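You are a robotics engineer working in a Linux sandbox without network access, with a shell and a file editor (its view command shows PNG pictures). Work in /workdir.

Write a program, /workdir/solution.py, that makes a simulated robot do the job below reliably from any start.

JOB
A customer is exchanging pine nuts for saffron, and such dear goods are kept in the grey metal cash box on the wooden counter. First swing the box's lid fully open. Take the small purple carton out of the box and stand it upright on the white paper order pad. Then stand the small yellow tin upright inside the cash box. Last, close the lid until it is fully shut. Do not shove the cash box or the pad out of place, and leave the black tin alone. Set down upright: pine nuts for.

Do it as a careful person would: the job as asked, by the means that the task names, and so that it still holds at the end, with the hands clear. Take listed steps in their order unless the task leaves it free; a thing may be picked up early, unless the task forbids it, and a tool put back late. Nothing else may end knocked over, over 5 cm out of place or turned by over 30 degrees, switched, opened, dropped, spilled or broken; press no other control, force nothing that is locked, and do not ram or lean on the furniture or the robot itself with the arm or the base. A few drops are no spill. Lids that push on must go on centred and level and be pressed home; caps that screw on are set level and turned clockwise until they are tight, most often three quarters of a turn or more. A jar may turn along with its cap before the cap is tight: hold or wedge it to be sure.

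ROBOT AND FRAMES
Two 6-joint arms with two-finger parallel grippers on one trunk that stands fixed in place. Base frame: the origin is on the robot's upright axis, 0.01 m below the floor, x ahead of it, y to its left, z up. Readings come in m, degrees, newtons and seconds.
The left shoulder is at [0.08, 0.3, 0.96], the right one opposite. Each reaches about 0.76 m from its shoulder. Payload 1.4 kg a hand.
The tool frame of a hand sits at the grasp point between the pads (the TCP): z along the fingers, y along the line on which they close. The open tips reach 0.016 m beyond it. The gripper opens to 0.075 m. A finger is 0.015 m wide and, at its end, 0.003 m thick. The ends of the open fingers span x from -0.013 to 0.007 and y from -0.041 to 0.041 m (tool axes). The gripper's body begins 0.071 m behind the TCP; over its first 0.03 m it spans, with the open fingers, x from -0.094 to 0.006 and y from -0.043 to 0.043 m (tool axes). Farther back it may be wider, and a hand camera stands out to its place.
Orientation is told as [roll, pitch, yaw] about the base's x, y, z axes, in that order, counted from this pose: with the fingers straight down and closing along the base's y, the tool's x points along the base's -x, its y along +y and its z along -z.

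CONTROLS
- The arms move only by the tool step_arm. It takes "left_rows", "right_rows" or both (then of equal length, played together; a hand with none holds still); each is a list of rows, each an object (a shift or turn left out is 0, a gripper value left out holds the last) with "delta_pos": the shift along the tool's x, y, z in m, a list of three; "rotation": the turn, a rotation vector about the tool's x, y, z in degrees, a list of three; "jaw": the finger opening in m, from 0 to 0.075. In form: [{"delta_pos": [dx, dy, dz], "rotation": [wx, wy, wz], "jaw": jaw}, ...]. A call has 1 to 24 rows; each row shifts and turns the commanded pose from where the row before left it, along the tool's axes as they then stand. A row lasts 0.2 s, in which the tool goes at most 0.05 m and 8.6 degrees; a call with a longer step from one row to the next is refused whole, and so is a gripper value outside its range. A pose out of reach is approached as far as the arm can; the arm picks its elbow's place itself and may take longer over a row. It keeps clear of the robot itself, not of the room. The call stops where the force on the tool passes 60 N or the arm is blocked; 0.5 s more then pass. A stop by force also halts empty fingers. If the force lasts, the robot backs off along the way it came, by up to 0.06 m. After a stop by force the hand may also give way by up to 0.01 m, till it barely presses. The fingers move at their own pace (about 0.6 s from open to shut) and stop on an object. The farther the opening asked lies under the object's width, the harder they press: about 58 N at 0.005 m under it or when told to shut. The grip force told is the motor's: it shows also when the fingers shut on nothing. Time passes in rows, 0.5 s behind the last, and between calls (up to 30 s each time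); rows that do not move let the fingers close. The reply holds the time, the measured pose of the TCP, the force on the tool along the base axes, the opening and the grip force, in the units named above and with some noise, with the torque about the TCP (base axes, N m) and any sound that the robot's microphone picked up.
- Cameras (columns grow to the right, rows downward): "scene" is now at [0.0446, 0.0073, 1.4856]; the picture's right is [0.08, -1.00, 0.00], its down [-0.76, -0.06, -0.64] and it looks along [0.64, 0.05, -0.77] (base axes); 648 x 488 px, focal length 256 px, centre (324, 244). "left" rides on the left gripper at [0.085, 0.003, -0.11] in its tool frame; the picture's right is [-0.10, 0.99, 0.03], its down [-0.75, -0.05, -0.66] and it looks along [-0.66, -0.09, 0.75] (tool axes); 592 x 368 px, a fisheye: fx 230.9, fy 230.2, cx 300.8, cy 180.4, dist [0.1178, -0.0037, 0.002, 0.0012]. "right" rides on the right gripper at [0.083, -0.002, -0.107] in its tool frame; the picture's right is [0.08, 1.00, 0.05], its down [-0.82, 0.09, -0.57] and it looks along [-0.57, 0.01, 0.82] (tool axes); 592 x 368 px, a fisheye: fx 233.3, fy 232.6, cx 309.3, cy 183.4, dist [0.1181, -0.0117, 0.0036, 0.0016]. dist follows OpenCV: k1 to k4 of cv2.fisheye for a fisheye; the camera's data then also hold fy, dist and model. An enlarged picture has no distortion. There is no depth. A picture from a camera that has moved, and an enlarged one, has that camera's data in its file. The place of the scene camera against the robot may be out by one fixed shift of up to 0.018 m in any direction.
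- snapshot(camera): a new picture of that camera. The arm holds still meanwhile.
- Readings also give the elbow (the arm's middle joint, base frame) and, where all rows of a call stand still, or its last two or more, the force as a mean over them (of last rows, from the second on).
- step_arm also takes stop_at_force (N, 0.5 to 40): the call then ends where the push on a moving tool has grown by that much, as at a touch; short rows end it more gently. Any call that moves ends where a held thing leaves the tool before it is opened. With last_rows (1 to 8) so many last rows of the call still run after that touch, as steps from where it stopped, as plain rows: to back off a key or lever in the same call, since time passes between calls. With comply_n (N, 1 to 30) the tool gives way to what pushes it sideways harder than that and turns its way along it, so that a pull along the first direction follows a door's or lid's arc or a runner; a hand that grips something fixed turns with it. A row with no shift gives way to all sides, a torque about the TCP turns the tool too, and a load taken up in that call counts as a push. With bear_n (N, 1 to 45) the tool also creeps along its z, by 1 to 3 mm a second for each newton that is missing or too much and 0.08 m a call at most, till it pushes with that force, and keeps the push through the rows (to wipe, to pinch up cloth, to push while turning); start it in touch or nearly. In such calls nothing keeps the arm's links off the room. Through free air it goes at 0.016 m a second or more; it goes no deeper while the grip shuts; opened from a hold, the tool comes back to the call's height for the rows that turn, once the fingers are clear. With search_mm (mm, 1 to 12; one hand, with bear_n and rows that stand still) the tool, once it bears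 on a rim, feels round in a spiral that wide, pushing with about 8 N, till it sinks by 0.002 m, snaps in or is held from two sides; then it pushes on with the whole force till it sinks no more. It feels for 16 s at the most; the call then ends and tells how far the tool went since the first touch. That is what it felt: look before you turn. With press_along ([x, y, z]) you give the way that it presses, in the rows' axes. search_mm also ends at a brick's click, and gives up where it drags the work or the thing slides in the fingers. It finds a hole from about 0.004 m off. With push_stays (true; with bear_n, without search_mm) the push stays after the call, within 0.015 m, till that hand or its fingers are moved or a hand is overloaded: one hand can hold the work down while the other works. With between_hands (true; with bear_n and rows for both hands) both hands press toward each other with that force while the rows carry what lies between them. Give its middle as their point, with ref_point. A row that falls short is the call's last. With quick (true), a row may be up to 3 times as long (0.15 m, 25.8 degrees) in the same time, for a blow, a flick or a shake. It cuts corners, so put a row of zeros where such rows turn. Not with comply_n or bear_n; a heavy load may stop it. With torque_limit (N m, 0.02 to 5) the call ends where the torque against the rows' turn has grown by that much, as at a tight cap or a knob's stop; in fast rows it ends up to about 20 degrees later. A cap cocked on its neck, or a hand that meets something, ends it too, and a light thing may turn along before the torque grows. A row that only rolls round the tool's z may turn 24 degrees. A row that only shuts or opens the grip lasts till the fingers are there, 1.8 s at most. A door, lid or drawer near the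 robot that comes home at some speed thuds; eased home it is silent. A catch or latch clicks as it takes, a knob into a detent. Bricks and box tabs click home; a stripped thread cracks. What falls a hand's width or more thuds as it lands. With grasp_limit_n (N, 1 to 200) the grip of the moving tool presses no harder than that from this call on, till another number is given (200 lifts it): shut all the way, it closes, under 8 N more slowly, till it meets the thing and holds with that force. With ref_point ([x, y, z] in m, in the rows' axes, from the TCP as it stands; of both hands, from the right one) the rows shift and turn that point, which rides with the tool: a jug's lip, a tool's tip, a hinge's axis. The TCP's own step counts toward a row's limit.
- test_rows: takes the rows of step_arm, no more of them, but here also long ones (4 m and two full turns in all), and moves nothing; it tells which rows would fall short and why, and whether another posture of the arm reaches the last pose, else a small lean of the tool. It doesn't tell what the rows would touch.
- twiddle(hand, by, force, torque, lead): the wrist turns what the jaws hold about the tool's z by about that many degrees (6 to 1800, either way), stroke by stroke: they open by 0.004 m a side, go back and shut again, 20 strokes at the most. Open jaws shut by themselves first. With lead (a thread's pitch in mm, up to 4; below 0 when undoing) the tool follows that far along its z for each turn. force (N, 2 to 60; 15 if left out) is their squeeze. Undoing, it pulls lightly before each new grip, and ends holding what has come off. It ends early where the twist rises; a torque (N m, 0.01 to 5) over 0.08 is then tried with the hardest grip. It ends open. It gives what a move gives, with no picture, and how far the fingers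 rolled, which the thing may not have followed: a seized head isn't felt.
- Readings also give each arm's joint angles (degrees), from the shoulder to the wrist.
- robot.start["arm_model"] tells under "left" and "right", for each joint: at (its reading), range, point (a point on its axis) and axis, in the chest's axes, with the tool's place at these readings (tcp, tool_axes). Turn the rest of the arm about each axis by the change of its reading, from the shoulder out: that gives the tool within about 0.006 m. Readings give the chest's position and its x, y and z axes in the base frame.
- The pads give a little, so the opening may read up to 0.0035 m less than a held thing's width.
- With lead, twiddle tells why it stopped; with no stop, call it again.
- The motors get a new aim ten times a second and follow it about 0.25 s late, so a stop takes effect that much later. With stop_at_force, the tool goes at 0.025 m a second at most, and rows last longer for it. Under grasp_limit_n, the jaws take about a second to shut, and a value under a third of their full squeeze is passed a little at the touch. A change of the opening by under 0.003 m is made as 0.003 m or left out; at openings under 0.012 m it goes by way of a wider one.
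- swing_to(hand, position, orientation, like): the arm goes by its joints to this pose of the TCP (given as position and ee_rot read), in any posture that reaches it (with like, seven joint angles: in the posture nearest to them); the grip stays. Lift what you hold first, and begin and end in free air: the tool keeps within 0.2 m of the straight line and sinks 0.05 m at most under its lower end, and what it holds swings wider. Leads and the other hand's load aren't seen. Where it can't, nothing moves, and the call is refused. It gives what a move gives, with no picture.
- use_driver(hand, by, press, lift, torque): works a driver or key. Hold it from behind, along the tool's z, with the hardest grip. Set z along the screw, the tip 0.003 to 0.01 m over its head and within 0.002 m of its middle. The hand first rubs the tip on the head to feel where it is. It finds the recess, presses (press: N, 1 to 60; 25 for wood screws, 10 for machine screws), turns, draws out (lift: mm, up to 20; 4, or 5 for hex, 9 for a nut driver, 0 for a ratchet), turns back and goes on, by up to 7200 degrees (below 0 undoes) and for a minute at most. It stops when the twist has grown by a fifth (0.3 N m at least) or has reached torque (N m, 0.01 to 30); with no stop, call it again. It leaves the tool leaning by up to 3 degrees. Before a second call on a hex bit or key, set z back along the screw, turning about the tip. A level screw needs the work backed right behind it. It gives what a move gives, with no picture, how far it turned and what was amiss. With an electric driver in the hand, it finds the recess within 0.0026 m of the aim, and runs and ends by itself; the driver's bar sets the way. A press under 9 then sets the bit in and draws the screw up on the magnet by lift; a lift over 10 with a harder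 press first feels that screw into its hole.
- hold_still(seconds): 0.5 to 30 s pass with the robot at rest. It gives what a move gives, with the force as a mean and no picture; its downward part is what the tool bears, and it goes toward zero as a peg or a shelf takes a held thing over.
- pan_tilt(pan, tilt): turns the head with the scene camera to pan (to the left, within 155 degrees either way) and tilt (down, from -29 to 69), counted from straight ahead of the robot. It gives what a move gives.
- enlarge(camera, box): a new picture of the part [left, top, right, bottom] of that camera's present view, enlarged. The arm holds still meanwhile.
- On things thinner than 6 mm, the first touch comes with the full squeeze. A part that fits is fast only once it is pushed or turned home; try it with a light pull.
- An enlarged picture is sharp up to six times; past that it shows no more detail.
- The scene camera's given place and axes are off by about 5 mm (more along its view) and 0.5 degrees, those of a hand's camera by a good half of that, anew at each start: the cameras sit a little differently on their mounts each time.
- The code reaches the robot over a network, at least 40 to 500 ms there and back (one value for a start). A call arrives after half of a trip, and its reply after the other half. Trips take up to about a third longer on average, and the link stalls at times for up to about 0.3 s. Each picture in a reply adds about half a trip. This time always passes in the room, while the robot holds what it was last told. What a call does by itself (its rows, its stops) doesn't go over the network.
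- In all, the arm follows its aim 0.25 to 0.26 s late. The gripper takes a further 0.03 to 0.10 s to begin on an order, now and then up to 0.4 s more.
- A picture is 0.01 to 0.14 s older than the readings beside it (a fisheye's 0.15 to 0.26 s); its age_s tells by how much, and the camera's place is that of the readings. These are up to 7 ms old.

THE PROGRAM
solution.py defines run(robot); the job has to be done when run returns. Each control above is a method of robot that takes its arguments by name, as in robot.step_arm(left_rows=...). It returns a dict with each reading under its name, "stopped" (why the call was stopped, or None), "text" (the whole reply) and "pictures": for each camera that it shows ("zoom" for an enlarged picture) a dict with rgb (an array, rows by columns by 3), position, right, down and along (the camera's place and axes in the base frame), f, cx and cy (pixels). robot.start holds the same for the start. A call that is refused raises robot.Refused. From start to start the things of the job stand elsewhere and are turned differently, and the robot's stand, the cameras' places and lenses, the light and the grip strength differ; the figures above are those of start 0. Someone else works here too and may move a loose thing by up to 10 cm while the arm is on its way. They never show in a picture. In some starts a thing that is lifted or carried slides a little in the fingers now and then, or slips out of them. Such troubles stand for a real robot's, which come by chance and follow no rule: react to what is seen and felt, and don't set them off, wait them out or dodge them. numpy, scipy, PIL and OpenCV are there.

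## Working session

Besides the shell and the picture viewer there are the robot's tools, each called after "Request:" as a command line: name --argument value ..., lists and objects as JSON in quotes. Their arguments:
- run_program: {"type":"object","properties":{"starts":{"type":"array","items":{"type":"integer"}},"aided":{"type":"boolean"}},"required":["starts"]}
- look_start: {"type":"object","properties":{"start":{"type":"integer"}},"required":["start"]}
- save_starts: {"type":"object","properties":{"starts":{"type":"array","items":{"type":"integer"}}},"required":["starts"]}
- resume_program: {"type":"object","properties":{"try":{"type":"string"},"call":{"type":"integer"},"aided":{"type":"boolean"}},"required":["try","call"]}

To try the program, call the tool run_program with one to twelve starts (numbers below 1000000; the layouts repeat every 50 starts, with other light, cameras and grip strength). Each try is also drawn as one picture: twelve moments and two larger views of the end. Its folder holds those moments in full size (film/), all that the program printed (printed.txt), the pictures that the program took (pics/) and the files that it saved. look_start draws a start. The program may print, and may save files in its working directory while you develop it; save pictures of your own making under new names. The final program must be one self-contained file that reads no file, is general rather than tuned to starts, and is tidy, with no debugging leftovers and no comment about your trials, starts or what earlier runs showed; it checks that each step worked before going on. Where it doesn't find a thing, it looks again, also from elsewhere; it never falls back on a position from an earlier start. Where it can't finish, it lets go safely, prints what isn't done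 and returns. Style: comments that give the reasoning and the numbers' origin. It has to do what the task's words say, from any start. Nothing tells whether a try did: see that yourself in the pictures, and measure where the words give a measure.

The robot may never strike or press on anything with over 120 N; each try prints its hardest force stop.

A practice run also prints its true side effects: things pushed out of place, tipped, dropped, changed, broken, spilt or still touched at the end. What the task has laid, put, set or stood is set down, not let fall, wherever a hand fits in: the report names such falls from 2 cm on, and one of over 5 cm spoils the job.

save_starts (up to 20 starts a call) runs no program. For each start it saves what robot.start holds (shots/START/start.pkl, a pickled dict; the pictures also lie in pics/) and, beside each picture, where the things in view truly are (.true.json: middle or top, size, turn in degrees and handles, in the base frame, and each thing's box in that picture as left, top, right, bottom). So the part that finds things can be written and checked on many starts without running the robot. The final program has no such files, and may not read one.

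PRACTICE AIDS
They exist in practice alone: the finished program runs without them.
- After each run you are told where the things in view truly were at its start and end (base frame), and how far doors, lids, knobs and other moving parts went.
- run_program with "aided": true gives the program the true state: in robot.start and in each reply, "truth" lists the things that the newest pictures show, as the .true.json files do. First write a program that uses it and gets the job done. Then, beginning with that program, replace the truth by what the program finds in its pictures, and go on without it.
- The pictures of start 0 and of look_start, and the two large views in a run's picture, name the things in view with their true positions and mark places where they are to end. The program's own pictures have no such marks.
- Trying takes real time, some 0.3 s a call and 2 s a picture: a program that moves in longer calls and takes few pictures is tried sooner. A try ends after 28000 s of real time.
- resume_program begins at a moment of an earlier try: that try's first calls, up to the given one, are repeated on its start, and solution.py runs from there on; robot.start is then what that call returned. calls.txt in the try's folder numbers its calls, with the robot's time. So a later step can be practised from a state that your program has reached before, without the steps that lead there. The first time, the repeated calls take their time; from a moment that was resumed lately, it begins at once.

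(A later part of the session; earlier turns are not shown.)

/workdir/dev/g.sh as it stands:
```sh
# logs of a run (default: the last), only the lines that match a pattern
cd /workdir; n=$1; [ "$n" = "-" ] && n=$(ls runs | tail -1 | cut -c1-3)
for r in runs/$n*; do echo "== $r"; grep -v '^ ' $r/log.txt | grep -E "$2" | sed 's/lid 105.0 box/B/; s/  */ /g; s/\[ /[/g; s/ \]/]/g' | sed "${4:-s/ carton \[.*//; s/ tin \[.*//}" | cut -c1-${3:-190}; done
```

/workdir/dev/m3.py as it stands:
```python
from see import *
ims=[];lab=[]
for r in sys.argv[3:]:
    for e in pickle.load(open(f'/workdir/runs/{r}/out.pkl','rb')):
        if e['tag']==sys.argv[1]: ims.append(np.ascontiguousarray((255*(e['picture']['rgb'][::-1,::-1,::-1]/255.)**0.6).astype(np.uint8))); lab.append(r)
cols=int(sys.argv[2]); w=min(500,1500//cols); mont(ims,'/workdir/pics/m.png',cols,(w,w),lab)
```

Request:
run_program --starts '[57,64,65]' --aided true

```text
start 57: the program ran to its end; ended at 69 s after 81 calls; force stops 0; side effects: cash box lid is still touched; picture: runs/063_start57/film.png
truly, at the start (base frame, m): cash box lid middle [0.581, 0.03, 0.965], turned to -0.0 degrees (shut 0.0, open 105.0); saffron carton middle [0.565, 0.028, 0.926], turned 95.0 degrees; order pad middle [0.631, -0.208, 0.896], turned 97.0 degrees; pine nut tin middle [0.529, -0.283, 0.921], turned -80.0 degrees; pepper tin middle [0.439, -0.346, 0.921], turned 68.0 degrees; cash box middle [0.584, 0.03, 0.917], turned -85.0 degrees; cash register void key middle [0.671, -0.401, 1.061], slid to -0.0 (shut 0.0, open 0.004); cash register drawer release key middle [0.672, -0.453, 1.061], slid to -0.0 (shut 0.0, open 0.004)
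truly, at the end (base frame, m): cash box lid middle [0.592, 0.025, 0.965], turned to 0.0 degrees (shut 0.0, open 105.0); saffron carton middle [0.575, 0.023, 0.926], turned 96.0 degrees; order pad middle [0.631, -0.208, 0.896], turned 97.0 degrees; pine nut tin middle [0.529, -0.283, 0.921], turned -80.0 degrees; cash box middle [0.594, 0.025, 0.917], turned -84.0 degrees; pepper tin middle [0.439, -0.346, 0.921], turned 68.0 degrees
truly, parts that move: cash box lid turns from 0 (shut) to 105 (open) degrees: -0 at the start, -0 to 0.1 on the way, 0 at the end; cash register void key slides from 0 (shut) to 4 (open) mm: -0 at the start, -0 to -0 on the way, -0 at the end; cash register drawer release key slides from 0 (shut) to 4 (open) mm: -0 at the start, -0 to -0 on the way, -0 at the end; cash register bag key slides from 0 (shut) to 4 (open) mm: -0 at the start, -0 to -0 on the way, -0 at the end; cash register total key slides from 0 (shut) to 4 (open) mm: -0 at the start, -0 to -0 on the way, -0 at the end; cash register juice key slides from 0 (shut) to 4 (open) mm: -0 at the start, -0 to -0 on the way, -0 at the end; cash register granita key slides from 0 (shut) to 4 (open) mm: -0 at the start, -0 to -0 on the way, -0 at the end; cash register wine key slides from 0 (shut) to 4 (open) mm: -0 at the start, -0 to -0 on the way, -0 at the end
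RES L 11 lid 0.0 box 10,-5 y1 t0 0.0083 0.0749

start 64: the program ran to its end; ended at 73 s after 80 calls; force stops 0; side effects: cash box lid is still touched; picture: runs/063_start64/film.png
truly, at the start (base frame, m): cash box lid middle [0.555, -0.036, 0.979], turned to -0.0 degrees (shut 0.0, open 105.0); saffron carton middle [0.536, -0.038, 0.931], turned 95.0 degrees; order pad middle [0.632, -0.275, 0.902], turned 98.0 degrees; pine nut tin middle [0.487, -0.267, 0.928], turned -156.0 degrees; pepper tin middle [0.393, -0.384, 0.928], turned 119.0 degrees; cash box middle [0.558, -0.036, 0.926], turned -85.0 degrees; cash register void key middle [0.616, -0.449, 1.066], slid to -0.0 (shut 0.0, open 0.004); cash register drawer release key middle [0.613, -0.501, 1.066], slid to -0.0 (shut 0.0, open 0.004)
truly, at the end (base frame, m): cash box lid middle [0.573, -0.082, 0.979], turned to -0.0 degrees (shut 0.0, open 105.0); saffron carton middle [0.555, -0.086, 0.931], turned 104.0 degrees; order pad middle [0.632, -0.275, 0.902], turned 98.0 degrees; pine nut tin middle [0.487, -0.267, 0.928], turned -156.0 degrees; cash box middle [0.575, -0.081, 0.926], turned -76.0 degrees; pepper tin middle [0.393, -0.384, 0.928], turned 119.0 degrees; cash register void key middle [0.616, -0.449, 1.066], slid to -0.0 (shut 0.0, open 0.004); cash register bag key middle [0.666, -0.452, 1.066], slid to -0.0 (shut 0.0, open 0.004)
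truly, parts that move: cash box lid turns from 0 (shut) to 105 (open) degrees: -0 at the start, -0 to -0 on the way, -0 at the end; cash register void key slides from 0 (shut) to 4 (open) mm: -0 at the start, -0 to -0 on the way, -0 at the end; cash register drawer release key slides from 0 (shut) to 4 (open) mm: -0 at the start, -0 to -0 on the way, -0 at the end; cash register bag key slides from 0 (shut) to 4 (open) mm: -0 at the start, -0 to -0 on the way, -0 at the end; cash register total key slides from 0 (shut) to 4 (open) mm: -0 at the start, -0 to -0 on the way, -0 at the end; cash register juice key slides from 0 (shut) to 4 (open) mm: -0 at the start, -0 to -0 on the way, -0 at the end; cash register chestnuts key slides from 0 (shut) to 4 (open) mm: -0 at the start, -0 to -0 on the way, -0 at the end; cash register drawer slides from 0 (shut) to 240 (open) mm: 0 at the start, 0 to 0 on the way, 0 at the end
RES L 6 lid -0.0 box 17,-45 y9 t0 0.0081 0.075

start 65: the program ran to its end; ended at 82 s after 80 calls; force stops 0; side effects: the hand isn't clear of cash box lid; picture: runs/063_start65/film.png
truly, at the start (base frame, m): cash box lid middle [0.49, 0.125, 0.976], turned to -0.0 degrees (shut 0.0, open 105.0); saffron carton middle [0.472, 0.125, 0.934], turned 89.0 degrees; order pad middle [0.599, -0.167, 0.904], turned -144.0 degrees; pine nut tin middle [0.432, -0.126, 0.931], turned -48.0 degrees; pepper tin middle [0.408, -0.267, 0.931], turned 105.0 degrees; cash box middle [0.492, 0.125, 0.927], turned -91.0 degrees; cash register drawer middle [0.648, -0.487, 0.934], slid to 0.0 (shut 0.0, open 0.24); cash register void key middle [0.627, -0.338, 1.069], slid to -0.0 (shut 0.0, open 0.004); cash register drawer release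 key middle [0.631, -0.39, 1.069], slid to -0.0 (shut 0.0, open 0.004); cash register total key middle [0.64, -0.494, 1.069], slid to -0.0 (shut 0.0, open 0.004); cash register bag key middle [0.676, -0.334, 1.069], slid to -0.0 (shut 0.0, open 0.004); cash register juice key middle [0.681, -0.386, 1.069], slid to -0.0 (shut 0.0, open 0.004); cash register chestnuts key middle [0.685, -0.437, 1.069], slid to -0.0 (shut 0.0, open 0.004)
truly, at the end (base frame, m): cash box lid middle [0.499, 0.122, 0.976], turned to -0.0 degrees (shut 0.0, open 105.0); saffron carton middle [0.481, 0.122, 0.934], turned 91.0 degrees; order pad middle [0.599, -0.167, 0.904], turned -144.0 degrees; pine nut tin middle [0.432, -0.126, 0.931], turned -48.0 degrees; cash box middle [0.501, 0.122, 0.927], turned -89.0 degrees; pepper tin middle [0.408, -0.267, 0.931], turned 105.0 degrees
truly, parts that move: cash box lid turns from 0 (shut) to 105 (open) degrees: -0 at the start, -0 to -0 on the way, -0 at the end; cash register drawer slides from 0 (shut) to 240 (open) mm: 0 at the start, 0 to 0 on the way, 0 at the end; cash register void key slides from 0 (shut) to 4 (open) mm: -0 at the start, -0 to -0 on the way, -0 at the end; cash register drawer release key slides from 0 (shut) to 4 (open) mm: -0 at the start, -0 to -0 on the way, -0 at the end; cash register total key slides from 0 (shut) to 4 (open) mm: -0 at the start, -0 to -0 on the way, -0 at the end; cash register bag key slides from 0 (shut) to 4 (open) mm: -0 at the start, -0 to -0 on the way, -0 at the end; cash register juice key slides from 0 (shut) to 4 (open) mm: -0 at the start, -0 to -0 on the way, -0 at the end; cash register chestnuts key slides from 0 (shut) to 4 (open) mm: -0 at the start, -0 to -0 on the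 way, -0 at the end
RES L 4 lid -0.0 box 9,-3 y2 t0 0.0 0.0741
```

```bash
cd /workdir; sh dev/g.sh - 'lip|A at|A lock|corner|L [0-9]|TEST|!!' 330; cd dev; python m3.py A 3 063_start57 063_start64 063_start65
```

```text
== runs/063_start57
#11 A lock [-25.4 -18.9 1.7] 0.5266 || lid -0.0 box 0,0 y0 t0
#59 at lip [-3.7 -4.4 -1.8] || lid -0.0 box 2,1 y0 t0
#60 lip 0.0084 [-3.4 -4.3 -2.3] [56.3 34.8 106.2 -36.7 -45.7 -79.6] || lid 0.0 box 2,1 y0 t0
#63 A at [-1.7 41.5 -7.7] [-16.5 1.3 136.6 -18.8 -33.1 16.9] || lid 0.0 box 10,-5 y1 t0
#65 L 2 6 [1. -0. 1.] [5. -2. 2.] 8.3 [0.4 -0.2 -0.] [2.6, -6.8, -1.9] -42 39 || lid 0.0 box 10,-5 y1 t0
#67 L 3 12 [-1. -2. 1.] [5. 0. 3.] 8.3 [0.6 -0.4 0.4] [-0.5, -16.9, -2.9] -44 70 || lid 0.0 box 10,-5 y1 t0
#72 L 4 12 [-0. -2. 2.] [5. -0. 4.] 8.3 [0.7 -0.5 0.3] [2.2, -15.1, -4.5] -44 74 || lid 0.0 box 10,-5 y1 t0
#74 L 6 12 [-0. -3. 2.] [5. -0. 5.] 8.3 [0.6 -0.6 0.4] [1.4, -14.3, -6.8] -46 82 || lid 0.0 box 10,-5 y1 t0
#76 L 8 12 [-0. -3. 1.] [5. -1. 6.] 8.3 [0.6 -0.6 0.4] [1.8, -12.3, -6.3] -47 92 || lid 0.1 box 10,-5 y1 t0
#78 L 10 14 [-1. -3. 1.] [6. -0. 7.] 8.3 [0.7 -0.7 0.5] [2.6, -13.3, -11.5] -49 110 || lid 0.1 box 10,-5 y1 t0
#80 !! stopped in row 1 (left hand): the arm was blocked (hand on the other arm); the commanded pose is now the measured one [] || lid 0.0 box 10,-5 y1 t0
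#80 L 11 16 [5. 2. 2.] [6. -6. 1.] 8.3 [0.4 0.3 -0.5] [-2.3, -2.7, -0.7] -50 133 || lid 0.0 box 10,-5 y1 t0
== runs/063_start64
#12 A lock [-28.2 -20.7 8.3] 0.4339 || lid -0.0 box 0,0 y0 t0
#55 at lip [-7.4 2.2 -3.4] || lid -0.0 box 1,0 y0 t0
#56 lip 0.0084 [-5.2 0.6 -0.4] [52.1 26.8 126.1 -49.4 -42.1 -80.8] || lid -0.0 box 1,0 y0 t0
#68 A at [27.7 -5.9 -5.3] [-25.9 2.2 133.4 -18.8 -25.2 12.1] || lid -0.0 box 23,-43 y8 t0
#70 L 2 6 [-1. 0. 2.] [15. -46. 1.] 8.1 [0.4 -0.7 -9.7] [7.7, -15.8, -2.7] -53 80 || lid -0.0 box 22,-42 y8 t0
#71 TEST left hand would fall short: row 5 (row 5: the arm would meet the other arm; short by 0.004 m and 1.0 degrees; another posture of the arm reaches the last pose) || lid -0.0 box 22,-42 y8 t0
#72 L 3 12 [-4. -2. 1.] [14. -42. 2.] 8.1 [0.8 -0.8 -9.] [5.4, -23.5, -4.5] -55 109 || lid 0.0 box 20,-41 y7 t0
#77 L 4 12 [-3. -2. 1.] [14. -42. 2.] 8.1 [0.8 -0.8 -9.] [5.5, -21.7, -4.7] -56 112 || lid 0.0 box 20,-41 y7 t0
#79 !! stopped in row 2 (left hand): the arm was blocked (hand on the other arm); the commanded pose is now the measured one [] || lid -0.0 box 17,-45 y9 t0
#79 L 6 12 [-4. 2. -3.] [13. -54. 0.] 8.1 [-0.4 -0.8 -12.5] [-0.6, -0.4, -0.4] -57 129 || lid -0.0 box 17,-45 y9 t0
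== runs/063_start65
#11 A lock [-20. -12. -1.7] 0.434 || lid -0.0 box 0,0 y0 t0
#66 at lip [-8. -4.4 2.5] || lid -0.0 box 3,1 y0 t0
#67 lip 0 [-7.1 -5.7 4.7] [70.2 50.2 79.6 -16.2 -64.3 -68.5] || lid -0.0 box 4,1 y0 t0
#70 A at [-0.9 37.3 -4.7] [10.8 -11.3 142.2 11.3 -59. 47.9] || lid -0.0 box 9,-3 y2 t0
#72 L 2 6 [-0. -0. -0.] [1. -5. 1.] 0 [-1.8 -0. -0.9] [-1.1, -12.5, -0.3] -19 31 || lid -0.0 box 9,-3 y2 t0
#74 L 3 12 [-1. -4. -2.] [1. -4. 2.] 0 [-2.5 0.2 -0.6] [-1.1, -19.9, -3.0] -21 56 || lid -0.0 box 9,-3 y2 t0
#79 L 4 12 [-0. -4. -1.] [1. -5. 4.] 0 [-2.9 0. -0.8] [-0.3, -13.3, -2.8] -21 58 || lid -0.0 box 9,-3 y2 t0
```

```bash
cd /workdir && ls && wc -l src/*.py dev/x_hold.py dev/dbg.py && cat src/a_base.py src/c_arm.py
```

```text
dev
pics
runs
shots
solution.py
src
start0
   57 src/a_base.py
  317 src/b_see.py
  197 src/c_arm.py
   51 src/d_head.py
  238 src/e_lid.py
  227 src/f_carry.py
   92 src/g_job.py
   56 dev/x_hold.py
   37 dev/dbg.py
 1272 total
from collections import namedtuple
from itertools import product

import cv2
import numpy as np
from scipy.ndimage import gaussian_filter1d, map_coordinates
from scipy.optimize import least_squares
from scipy.spatial.transform import Rotation

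UP = np.array([0.0, 0.0, 1.0])
COUNTER = 0.90              # a shop counter's usual height; each hand corrects it by sight and touch


class Failure(Exception):
    """A step that cannot be finished."""


# ---------------------------------------------------------------- geometry

def unit(vector):
    vector = np.asarray(vector, float)
    return vector / np.linalg.norm(vector)


def rotvec(matrix):
    return Rotation.from_matrix(matrix).as_rotvec(degrees=True)


def from_rotvec(degrees):
    return cv2.Rodrigues(np.radians(degrees))[0]


def turn(axis, degrees):
    return from_rotvec(unit(axis) * degrees)


def level(heading):
    """The level unit vector with this heading (degrees left of straight ahead)."""
    return np.array([np.cos(np.radians(heading)), np.sin(np.radians(heading)), 0])


def heading_of(vector):
    return np.degrees(np.arctan2(vector[1], vector[0]))


def wrap(degrees, period=360):
    return (degrees + period / 2) % period - period / 2


def ramp(values, zero, one):
    return np.clip((values - zero) / (one - zero), 0, 1)


def grid(xs, ys, zs):
    return np.array(list(product(xs, ys, zs)), float)


# ---------------------------------------------------------------- arms

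OPEN = 0.075                # widest opening of the jaws
TIP = 0.016                 # the fingertips lie this far beyond the TCP
HAND_DOWN = np.diag([-1.0, 1.0, -1.0])


def hand_axes(heading, tilt, roll=0):
    """Tool axes with the fingers raised by tilt from straight down toward heading.

    With no roll the jaws close level and the camera hangs under the hand; with
    a roll of 90 degrees either way one finger lies above the other.
    """
    return turn(UP, heading) @ turn([0, 1, 0], -tilt) @ HAND_DOWN @ turn(UP, roll)


def hand_gap(points, position, axes, opening):
    """How far a hand stays from the points; the parts behind the fingers count 1 cm larger than they are."""
    local = (points - position) @ axes
    x, y, back = local[:, 0], abs(local[:, 1]), -local[:, 2]
    half_width = np.interp(back, (-TIP, 0.02, 0.07, 0.11, 0.14), (0.003, 0.011, 0.035, 0.035, 0.02)) + opening / 2
    bulge = np.interp(back, (-TIP, 0.02, 0.06), (0.013, 0.035, 0.104))
    body = np.max([-TIP - back, back - 0.28, y - half_width, x - 0.007, -x - bulge], axis=0)
    camera = np.linalg.norm([x - np.clip(x, 0, 0.085), y, back - 0.115], axis=0) - 0.03
    return min(body.min(), camera.min())


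class Arm:
    """One arm: its kinematics, the pose it was told (aim) and the pose it reads."""

    # Lengths and joint ranges as robot.start["arm_model"] gives them. The elbow
    # is straight at 13.75 degrees and is kept 5 degrees short of that.
    SHOULDER, UPPER, FORE, WRIST, KINK = 0.02, 0.264, 0.2522, 0.074, 13.75
    TOOL = np.array([0.044, 0.0, 0.1663])
    LOWEST = np.array([-100, -60, 19, -88, -88, -118])
    HIGHEST = np.array([100, 100, 175, 88, 88, 118])
    # N m per radian: the motors' torque against the joints' lag behind the aim.
    STIFFNESS = np.array([80, 80, 80, 10, 10, 10])

    def __init__(self, robot, side):
        self.robot, self.side = robot, side
        self.outward = 1 if side == "left" else -1
        self.base = np.array([0.06, 0.3 * self.outward, 0.96])
        self.home = np.array([*(self.base + [0.22, 0.13 * self.outward, 0.16]), 30 * self.outward, 30])
        self.heard = ""
        # Where this arm finds things, less where the head camera sees them.
        self.offset = self.doubted_offset = np.zeros(3)
        self.read(robot.start)
        self.aim, self.aim_axes = self.position, self.axes

    def read(self, reply):
        self.position = np.array(reply[f"{self.side}_position"])
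        self.axes = Rotation.from_euler("xyz", reply[f"{self.side}_ee_rot"], degrees=True).as_matrix() @ HAND_DOWN
        self.width = reply[f"{self.side}_width"]
        self.heard += "".join(line for line in reply["text"].splitlines() if line.startswith("heard"))

    def joints(self, position, axes):
        """The joint angles for a pose of the TCP; the elbow loses a degree for each mm out of reach."""
        wrist = position - axes @ self.TOOL - self.base
        out, across = level(heading_of(wrist)), level(heading_of(wrist) + 90)
        thumb, fingers = axes[:, 0], axes[:, 2]
        link = unit(fingers - (fingers @ across) * across)
        square = np.cross(across, link)
        far, high = (wrist - self.WRIST * link) @ out - self.SHOULDER, wrist[2] - self.WRIST * link[2]
        stretch = (far ** 2 + high ** 2 - self.UPPER ** 2 - self.FORE ** 2) / (2 * self.UPPER * self.FORE)
        bend = np.arccos(max(stretch, -1)) if stretch < 1 else 2.25 * (1 - stretch)
        shoulder = heading_of((high, far)) - heading_of((self.UPPER + self.FORE * np.cos(bend),
                                                         self.FORE * np.sin(bend)))
        elbow = np.degrees(bend) + self.KINK
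        return np.array([heading_of(wrist), shoulder, elbow,
                         heading_of((link[2], link @ out)) % 360 - shoulder - elbow,
                         np.degrees(np.arcsin(fingers @ across)),
                         heading_of((square @ thumb, np.cross(square, thumb) @ fingers))])

    def pose(self, joints):
        """The pose of the TCP at these joint angles."""
        out, across = level(joints[0]), level(joints[0] + 90)
        upper, fore, link = (turn(across, angle) @ UP for angle in np.cumsum(joints[1:4]) - [0, self.KINK, 0])
        square = np.cross(across, link)
        fingers = turn(square, -joints[4]) @ link
        thumb = turn(fingers, joints[5]) @ square
        axes = np.column_stack([thumb, np.cross(fingers, thumb), fingers])
        wrist = self.base + self.SHOULDER * out + self.UPPER * upper + self.FORE * fore + self.WRIST * link
        return wrist + axes @ self.TOOL, axes

    def bearing_of(self, point):
        return heading_of(point - self.base)

    def slack(self, poses):
        """How many degrees the joints stay from their limits in all of the poses."""
        joints = np.array([self.joints(*pose) for pose in poses])
        return np.minimum(joints - self.LOWEST, self.HIGHEST - joints).min()

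    def pushing(self, position, axes, force):
        """The aim at which the soft joints exert a force while the hand stays in this pose."""
        joints = self.joints(position, axes)
        levers = np.array([self.pose(joints + step)[0] - self.pose(joints)[0] for step in 0.01 * np.eye(6)])
        return self.pose(joints + np.degrees(levers @ force / np.radians(0.01) / self.STIFFNESS))

    def follow(self, poses, step=0.03, jaw=None, **options):
        """Lead the aim through the poses, step metres a row. False if the robot stopped the move."""
        poses = [(self.reachable(position, axes, 0), axes) for position, axes in poses]
        if self.slack(poses) < -1.5:
            say("range", np.array([self.joints(*pose) for pose in poses]))
            raise Failure(f"the {self.side} arm cannot reach that far")
        rows, longest_turn = [], 25.5 if options.get("quick") else 8
        for position, axes in poses:
            start, start_axes = self.aim, self.aim_axes
            whole_turn = rotvec(start_axes.T @ axes)
            count = int(max(np.linalg.norm(position - start) / step, np.linalg.norm(whole_turn) / longest_turn)) + 1
            for done in range(count):
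                now = start_axes @ from_rotvec(whole_turn * done / count)
                rows.append({"delta_pos": ((position - start) @ now / count).tolist(),
                             "rotation": (whole_turn / count).tolist(),
                             **({} if jaw is None else {"jaw": float(jaw)})})
            self.aim, self.aim_axes = position, axes
        for first in range(0, len(rows), 24):
            reply = self.robot.step_arm(**{f"{self.side}_rows": rows[first:first + 24]}, **options)
            self.read(reply)
            if reply["stopped"]:
                self.aim, self.aim_axes = self.position, self.axes
                return False
        return True

    def move(self, position, axes=None, **options):
        return self.follow([(position, self.aim_axes if axes is None else axes)], **options)

    def shift(self, by, **options):
        return self.move(self.aim + by, **options)

    def set_jaws(self, opening, **options):
        return self.move(self.aim, jaw=opening, **options)

    def settle(self, position, tolerance, along):
        """Work off the joints' friction until the hand reads the position along some directions."""
        for _ in range(10):
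            miss = along.T @ along @ (position - self.position)
            distance = np.linalg.norm(miss)
            if distance < tolerance or (self.aim - self.position) @ miss > 0.016 * distance:
                break
            self.shift(unit(miss) * np.clip(distance, 1.8 * tolerance, 0.006))

    def reachable(self, position, axes, spare=2):
        """The position, drawn toward the shoulder until the elbow has some degrees to spare."""
        while self.joints(position, axes)[2] < self.LOWEST[2] + spare:
            position = position - 0.001 * level(self.bearing_of(position))
        return position

    def lower(self, target, steer=0.0):
        """Creep down to the target's height; False if the hand is held up before.

        The force reading drowns in the joints' friction, but the position is
        steady to 0.1 mm: at a touch the hand stays behind its aim, and 8 mm of
        that press with 1 to 2 N.
        """
        top, lags = self.position[2], [self.position[2] - self.aim[2]]
        while self.position[2] > target[2] + 0.002:
            step = np.clip(steer * (target - self.position), -0.004, 0.004) * [1, 1, 0] - 0.004 * UP
            stuck = self.position[2] > top - 0.003 and self.aim[2] > top - 0.008
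            moved = self.move(self.reachable(self.aim + step, self.aim_axes))
            # At first the joints stick, until the aim leads by some mm.
            lags = [*([] if stuck else lags), self.position[2] - self.aim[2]]
            if not moved or lags[-1] - min(lags[-6:]) > 0.012:
                say("held up", np.array(lags) * 1000)
                return False
        say("lowered", np.array(lags) * 1000)
        return True

    def travel(self, position, axes, **options):
        """Go to a pose through free air, by the joints, never lower than the lower end."""
        start, end = self.joints(self.aim, self.aim_axes), self.joints(position, axes)
        floor = min(self.aim[2], position[2])
        poses = [self.pose(joints) for joints in np.linspace(start, end, int(abs(end - start).max() / 6) + 2)[1:]]
        done = self.follow([(np.maximum(point, [-9, -9, floor]), turned) for point, turned in poses], **options)
        # Friction accounts for 1 cm at most. Beyond that the robot has cut the move short and
        # taken the pose it reached as its aim.
        if np.linalg.norm(self.aim - self.position) > 0.02:
            self.aim, self.aim_axes = self.position, self.axes
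            return False
        return done

    def park(self):
        """Rise clear of the counter and swing out of the head camera's sight."""
        position = self.home[:3]
        if self.aim[2] < position[2] - 0.06:
            heading = heading_of(self.aim - self.base)
            risen = self.aim - 0.02 * level(heading) + (position[2] - 0.04 - self.aim[2]) * UP
            # High up the wrist cannot keep the fingers pointing down.
            self.move(risen, self.aim_axes if self.slack([(risen, self.aim_axes)]) > 0 else hand_axes(heading, 30))
        self.travel(position, hand_axes(*self.home[3:]), step=0.045)

    def look(self):
        # A hand camera's picture is up to 0.26 s older than its pose: let the arm come to rest.
        self.read(self.robot.hold_still(seconds=0.5))
        return View(self.robot.snapshot(camera=self.side)["pictures"][self.side])
```

```bash
cd /workdir && cat src/e_lid.py src/g_job.py
```

```text
# ---------------------------------------------------------------- the lid

class Lid:
    """One hand's work on the lid, with one finger above the other and the camera toward the other arm.

    The lid's catch holds more than the box weighs, and the shut box offers
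    nothing to hold it down by. So the lower finger flicks the lip upward: the
    box's inertia opens the catch, and the lid comes to lie on the finger.
    """

    RIM = 0.170             # from the hinge to the lid's front wall
    DEPTH = 0.029           # from the lid's rim to the inside of its top
    # From gentle to the longest quick row: the stroke up and ahead (m), the wrist's turn and the lid's angle after it.
    FLICKS = ((0.10, 0.005, 10, 25), (0.125, 0.005, 10, 30), (0.137, 0.012, 11, 31), (0.148, 0.02, 12, 32))

    def __init__(self, arms, head, box):
        self.arms, self.head = arms, head
        # The box as the head sees it, and as the working arm's own readings place it.
        self.seen = self.box = box
        self.ahead = level(box.heading)
        self.arm, self.skew = arms[0], 0
        self.nudge, self.flip = 0.0, 1

    def directions(self, angle):
        """Along the lid away from the hinge, and the way in which it opens."""
        swing = turn(level(self.box.heading + 90), angle)
        return swing @ -self.ahead, swing @ UP

    def rim(self, angle, inward=0.0):
        return self.box.at(Box.HINGE) + (self.RIM * self.box.scale - inward) * self.directions(angle)[0]

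    def hand(self, point, tilt=80, deep=0.0, opening=OPEN):
        """The pose that has the lower fingertip so deep beyond the point."""
        outward = self.arm.outward * self.flip
        axes = hand_axes(self.box.heading + self.skew, tilt, -90 * outward)
        return point - axes @ [0, outward * opening / 2, TIP - deep], axes

    def stretched(self, point, tilt, *fingers):
        """The same with the wrist lowered as far as the reach demands."""
        while tilt < 103 and self.arm.joints(*self.hand(point, tilt, *fingers))[2] < Arm.LOWEST[2] + 6:
            tilt += 1
        position, axes = self.hand(point, tilt, *fingers)
        return self.arm.reachable(position, axes, 3), axes

    def before(self, height, gap=0.0):
        """In front of the shut box; heights count from the lid's rim."""
        return self.hand(self.rim(0) - gap * self.ahead + height * UP)

    def bearing(self, angle, pose, inward=0.0):
        """The aim that bears the lid's weight, 2.3 N at the rim and none at 75 degrees, where it balances."""
        outward, opening = self.directions(angle)
        return self.arm.pushing(*pose, 2.3 * np.cos(np.radians(angle + 15)) * opening - inward * outward)

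    def lifting(self, angle, forward=0.0):
        """The lip lies on the fingertip. From 35 degrees on, a growing push slides the finger in under the rim."""
        point = self.rim(angle) + 0.008 * UP + forward * self.ahead
        return self.bearing(angle, self.stretched(point, np.interp(angle, (40, 70), (80, 65))),
                            np.interp(angle, (35, 70), (0.7, 4)))

    def hooking(self, angle, deep, pull=0.0, below=0.0, opening=OPEN):
        """The lower finger lies so deep under the lid's front wall, flat from 80 degrees on, and pulls it outward."""
        tilt = np.interp(angle, (0, 30, 62, 80, Box.STOP), (53, 82, 100, 100, 80))
        return self.bearing(angle, self.stretched(self.rim(angle, 0.003 + below), tilt, deep, opening), -pull)

    def has_room(self, tin):
        """Choose the arm and the way it comes to the lock; False if the tin stands in that way."""
        def room():
            return min(hand_gap(tin.points(), *self.before(-0.035, gap), OPEN) for gap in (0, 0.025, 0.05)) > 0.02

        def ease(choice):
            self.arm, self.skew = choice
            slack = self.arm.slack([self.before(-0.04, 0.06), self.before(0.07, 0.06), self.lifting(40),
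                                    self.hooking(62, 0.02, 3), self.hooking(3, -0.04)])
            bend = abs(self.arm.joints(*self.before(0))[4])
            position, axes = self.stretched(self.rim(Box.STOP), 80, 0.02)
            short = max((self.hand(self.rim(Box.STOP), 103, 0.02)[0] - position) @ self.ahead, 0)
            return (4 * min(slack, 8) - 0.5 * max(bend, 25) - abs(self.skew) - 30 * axes[2, 2] - 2000 * short
                    + 12 * room())

        self.arm, self.skew = max(product(self.arms, (-15, -8, 0, 8, 15)), key=ease)
        say("lid plan", self.arm.side, self.skew, room())
        return room()

    def sight_lock(self, reach):
        """How far to the side and upward of its place the hand's camera sees the lock, or None."""
        view, lock = self.arm.look(), self.box.lock()
        score, seen = lock.best_shift(view, Lock.colour(view), np.array([level(lock.heading + 90), UP]), reach)
        note("lock", view, seen, score)
        say("lock shift", (seen.foot - lock.foot) * 1000, score)
        return seen.foot - lock.foot if score > Lock.least_score else None

    def aim_at_lock(self, reach):
        shift = self.sight_lock(reach)
        if shift is not None:
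            self.box = self.box.moved(shift)

    def touch_wall(self, gap):
        """Creep up to the box. It slides at less force than the arm feels, but the head sees it move by 0.6 mm."""
        arm, wall = self.arm, self.before(-0.022)[0]
        arm.move(*self.before(-0.022, gap))
        edge = self.head.rear_edge(self.seen)
        for _ in range(round((gap + 0.05) / 0.004)):
            arm.shift(0.004 * self.ahead)
            nudge = np.correlate(self.head.rear_edge(self.seen), edge, "full").argmax() - len(edge) + 1
            if nudge >= 3:
                say("touched", nudge * 0.2, (arm.position - wall) * 1000)
                self.box = self.box.moved((arm.position - wall) @ self.ahead * self.ahead)
                self.nudge += 0.0002 * nudge
                return
        raise Failure("the finger does not meet the cash box")

    def get_under_lip(self):
        """Put the fingertip against the wall, as low as the hand's body clears the counter."""
        arm = self.arm
        arm.travel(*self.before(0.07, 0.05), jaw=OPEN)
        arm.move(*self.before(-0.005, 0.05))
        self.aim_at_lock(0.05)
        for gap in (0.04, 0.015, 0.015):
            self.touch_wall(gap)
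            touch, lead = arm.position, (arm.aim - arm.position) @ self.ahead
            arm.move(*self.before(-0.03, 0.025), step=0.01)
            # With the distance known the sighting gives the true height: was it the wall, not the lip?
            self.aim_at_lock(0.024)
            say("touch height", (touch - self.before(0)[0])[2])
            if -0.036 < (touch - self.before(0)[0])[2] < -0.006:
                break
        start = self.before(-0.035)[0]
        arm.move(start - 0.02 * self.ahead, step=0.01)
        arm.settle(start, 0.002, UP[None])
        say("before ready", lead * 1000)
        arm.shift((0.019 + lead) * self.ahead, step=0.005)
        say("ready", (arm.position - start) * 1000)

    def flick(self, rise, advance, pitch, angle):
        """False if the catch held, so that the whole box rose and had to be set down again."""
        arm = self.arm
        top = arm.aim + rise * UP + advance * self.ahead, turn(level(self.box.heading + 90), pitch) @ arm.aim_axes
        # The lip draws back as it rises, and the lagging hand has to be sent well after it.
        arm.follow([top, self.lifting(angle, 0.012)], step=0.15, quick=True)
        say("FLICK", rise, pitch, (arm.position - arm.aim) * 1000)
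        for forward in (0.008, -0.002):
            arm.move(*self.lifting(angle, forward))
            shift = self.sight_lock(0.05)
            if shift is not None and shift[2] < 0.045:
                return True
        arm.follow([self.lifting(lower) for lower in np.linspace(angle, 0, 8)], step=0.008)
        arm.move(*self.before(-0.015, 0.003), step=0.008)
        return False

    def swing_up(self, start):
        """Lead the lid right to its stop; falling there, it could throw the box over.

        The finger's friction brakes it. A pinch this deep would jam and lever the box about.
        """
        arm, deep = self.arm, self.DEPTH * self.box.scale
        arm.follow([self.lifting(angle, 0.004) for angle in np.linspace(start + 4, 66, 8)], step=0.01)
        say("under", (arm.position - arm.aim) * 1000)
        arm.move(*self.hooking(60, deep, below=0.015), step=0.01)
        say("inside", (arm.position - arm.aim) * 1000)
        for angles in ((62, 65), (71, 74), (78, 82), (86, 89), (92, 95), (98, 101), (104,)):
            arm.follow([self.hooking(angle, deep, 2.5) for angle in angles], step=0.005)
            say("arc", angles[-1], (arm.position - arm.aim) * 1000)
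        arm.move(*self.hooking(Box.STOP - 2, deep, below=0.025), step=0.005)
        say("let go")

    def withdraw(self):
        arm = self.arm
        backs = [(arm.aim - back * arm.aim_axes[:, 2], arm.aim_axes) for back in (0.015, 0.03, 0.045, 0.06)]
        arm.follow([(arm.aim, arm.aim_axes), *(pose for pose in backs if arm.slack([pose]) > 0)], step=0.015)
        arm.park()

    def open(self, strength):
        """One try; True if the head then sees the lid standing open."""
        lock = self.head.lock_of(self.seen)
        self.get_under_lip()
        self.arm.heard = ""
        if self.flick(*self.FLICKS[strength]) and "click" not in self.arm.heard:
            self.swing_up(self.FLICKS[strength][-1])
        self.withdraw()
        pushed = self.head.lock_of(self.seen) - lock
        say("pushed", pushed * 1000)
        self.seen = self.seen.moved(pushed)
        self.box = self.box.moved(pushed - self.nudge * self.ahead)
        return self.head.sees_lid_up(self.seen)

    def pinch(self, deep):
        """Take the open lid by its front wall; the lower finger goes first, so that it lies flat."""
        arm = self.arm
        arm.travel(*self.hooking(Box.STOP, -0.05, below=0.025), jaw=OPEN)
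        arm.move(*self.hooking(Box.STOP, deep, below=0.025), step=0.008)
        for opening in (OPEN, 0.055, 0.035, 0.02):
            arm.move(*self.hooking(Box.STOP, deep, 1, opening=opening), jaw=opening, step=0.008, grasp_limit_n=20)
        arm.set_jaws(0)
        say("pinched", arm.width, (arm.position - arm.aim) * 1000)

    def let_down(self, deep):
        """Draw the lid past its balance, let it ride down on the lower finger and slip that out."""
        arm = self.arm
        for angles in ((103, 101), (98, 95), (91, 87), range(82, 59, -5)):
            arm.follow([self.hooking(angle, deep, 0.5, opening=0.012) for angle in angles], step=0.004, jaw=0)
            say("pull", angles[-1], arm.width, (arm.position - arm.aim) * 1000)
        for opening in (0.035, 0.055, OPEN):
            arm.move(*self.hooking(58, deep, opening=opening), jaw=opening, step=0.008)
        arm.follow([self.hooking(angle, 0.017) for angle in range(54, 3, -5)], step=0.01)
        say("low")
        arm.move(*self.hooking(2, -0.04), step=0.004)
        say("out", arm.heard)
        arm.park()

    def press(self):
        """Push on the lid's front until the aim lies 4 cm under it, which takes 5 to 10 N."""
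        arm = self.arm
        spot = self.box.at((-0.06, 0, Box.size[2]))
        axes = hand_axes(arm.bearing_of(spot), 50)
        arm.travel(arm.reachable(spot + 0.06 * UP, axes), axes, jaw=0.03)
        arm.follow([(arm.reachable(spot + height * UP, axes), axes) for height in (0.02, -0.04)], step=0.01)
        say("pressed")
        arm.move(arm.reachable(spot + 0.07 * UP, axes))
        arm.park()

    def close(self):
        arm, across = self.arm, level(self.box.heading + 90)
        # Where the fingers would have to point upward to reach the lip, take the rim nearer to the arm.
        for _ in range(2):
            if self.hooking(Box.STOP, 0.024)[1][2, 2] > 0.09:
                self.box = self.box.moved(0.045 * np.sign((arm.base - self.box.foot) @ across) * across)
                say("aside")
        for deep in (0.024, 0.032, 0.04, 0.05):
            arm.heard = ""
            self.pinch(deep)
            self.let_down(deep)
            if not self.head.sees_lid_up(self.seen):
                if "click" not in arm.heard:
                    self.press()
                return
        raise Failure("the lid does not come down")


# ---------------------------------------------------------------- the job

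class Job:
    def __init__(self, robot):
        self.head, self.left, self.right = Head(robot), Arm(robot, "left"), Arm(robot, "right")
        self.arms = self.left, self.right
        self.lid = self.pad = None
        self.lid_is_up = False

    def find(self, kind):
        """Look for a thing with the head, then with the head turned, then with each hand."""
        for direction in ((), (12, 56), (-28, 44)):
            self.head.look(*direction)
            if thing := self.head.find(kind):
                return thing
        for arm in self.arms:
            arm.travel(arm.base + [0.3, -0.05 * arm.outward, 0.2], hand_axes(-35 * arm.outward, 35))
            thing = search(arm.look(), kind)
            arm.park()
            if thing:
                return thing
        raise Failure(f"the {kind.name} is nowhere to be seen")

    def bring(self, kind, goals, arrived):
        """Carry a thing, in several legs if need be, until the head camera sees that it has arrived."""
        box = self.lid.seen
        for _ in range(10):
            thing = self.find(kind)
            if arrived(thing):
                return
            other = self.head.find(Tin if kind is Carton else Carton)
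            solids = [box.opened() if self.lid_is_up else box.points(), *([other.points()] if other else [])]
            room = Room(self.head.view, box, solids, [self.pad.points(), thing.points()])
            stops = [*room.free_spots, *(box.at(grid((-0.01, -0.03), (-0.04, -0.065), [0.004])) if kind is Carton else [])]
            cost, take, put = room.plan(self.arms, thing, goals(room, thing), stops)
            say("plan", room.info, cost, take and (take.arm.side, float(take.width)), take and take.stance * [100, 100, 100, 1, 1], put and put.stance * [100, 100, 100, 1, 1])
            if cost > 150:
                raise Failure(f"no hand can bring the {kind.name} to its place")
            Errand(room, thing, take, put).do()
        raise Failure(f"the {kind.name} does not get to its place")

    def open_lid(self):
        self.right.park()
        self.left.park()
        self.pad = self.find(Pad)
        place, strength, weakest = self.find(Box).foot, 1, 0

        def aside(room, tin):
            box = self.lid.seen
            spots = [spot for spot in room.free_spots if (spot - box.foot) @ level(box.heading - 90) > 0.14]
            return sorted(spots, key=lambda spot: np.linalg.norm(spot - tin.foot))[:5]

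        for _ in range(7):
            self.lid = Lid(self.arms, self.head, self.find(Box))
            if np.linalg.norm(self.lid.seen.foot - place) > 0.035:
                raise Failure("another try would shove the cash box out of place")
            self.bring(Tin, aside, self.lid.has_room)
            self.lid_is_up = self.lid.open(strength)
            if self.lid_is_up:
                # The touch has shown how far the head misjudges distances; that holds for both arms.
                for arm in self.arms:
                    arm.offset = (self.lid.box.foot - self.lid.seen.foot) @ self.lid.ahead * self.lid.ahead
                return
            # A click means that the lid came up but jumped off the finger.
            if "click" not in self.lid.arm.heard:
                weakest = min(strength + 1, len(Lid.FLICKS) - 1)
            strength = max(strength - 1, weakest)
        raise Failure("the lid does not come up")

    def take_carton_out(self):
        pad = self.pad
        nearer = -level(self.right.bearing_of(pad.foot))
        self.bring(Carton, lambda *_: [pad.foot + pad.height * UP + by * nearer for by in (0, 0.012, 0.024)],
                   lambda carton: pad.covers(carton.foot, 0.015))

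    def put_tin_in(self):
        box = self.lid.seen
        self.bring(Tin, lambda *_: box.at(grid((-0.005, -0.025), (0, -0.03, -0.06), [0.004])),
                   lambda tin: box.covers(tin.foot, 0.015))

    def close_lid(self):
        self.lid.close()


def run(robot):
    job = Job(robot)
    steps = [("open the lid", job.open_lid), ("stand the carton on the pad", job.take_carton_out),
             ("stand the tin in the box", job.put_tin_in), ("shut the lid", job.close_lid)]
    for number, (_, step) in enumerate(steps):
        step()
```

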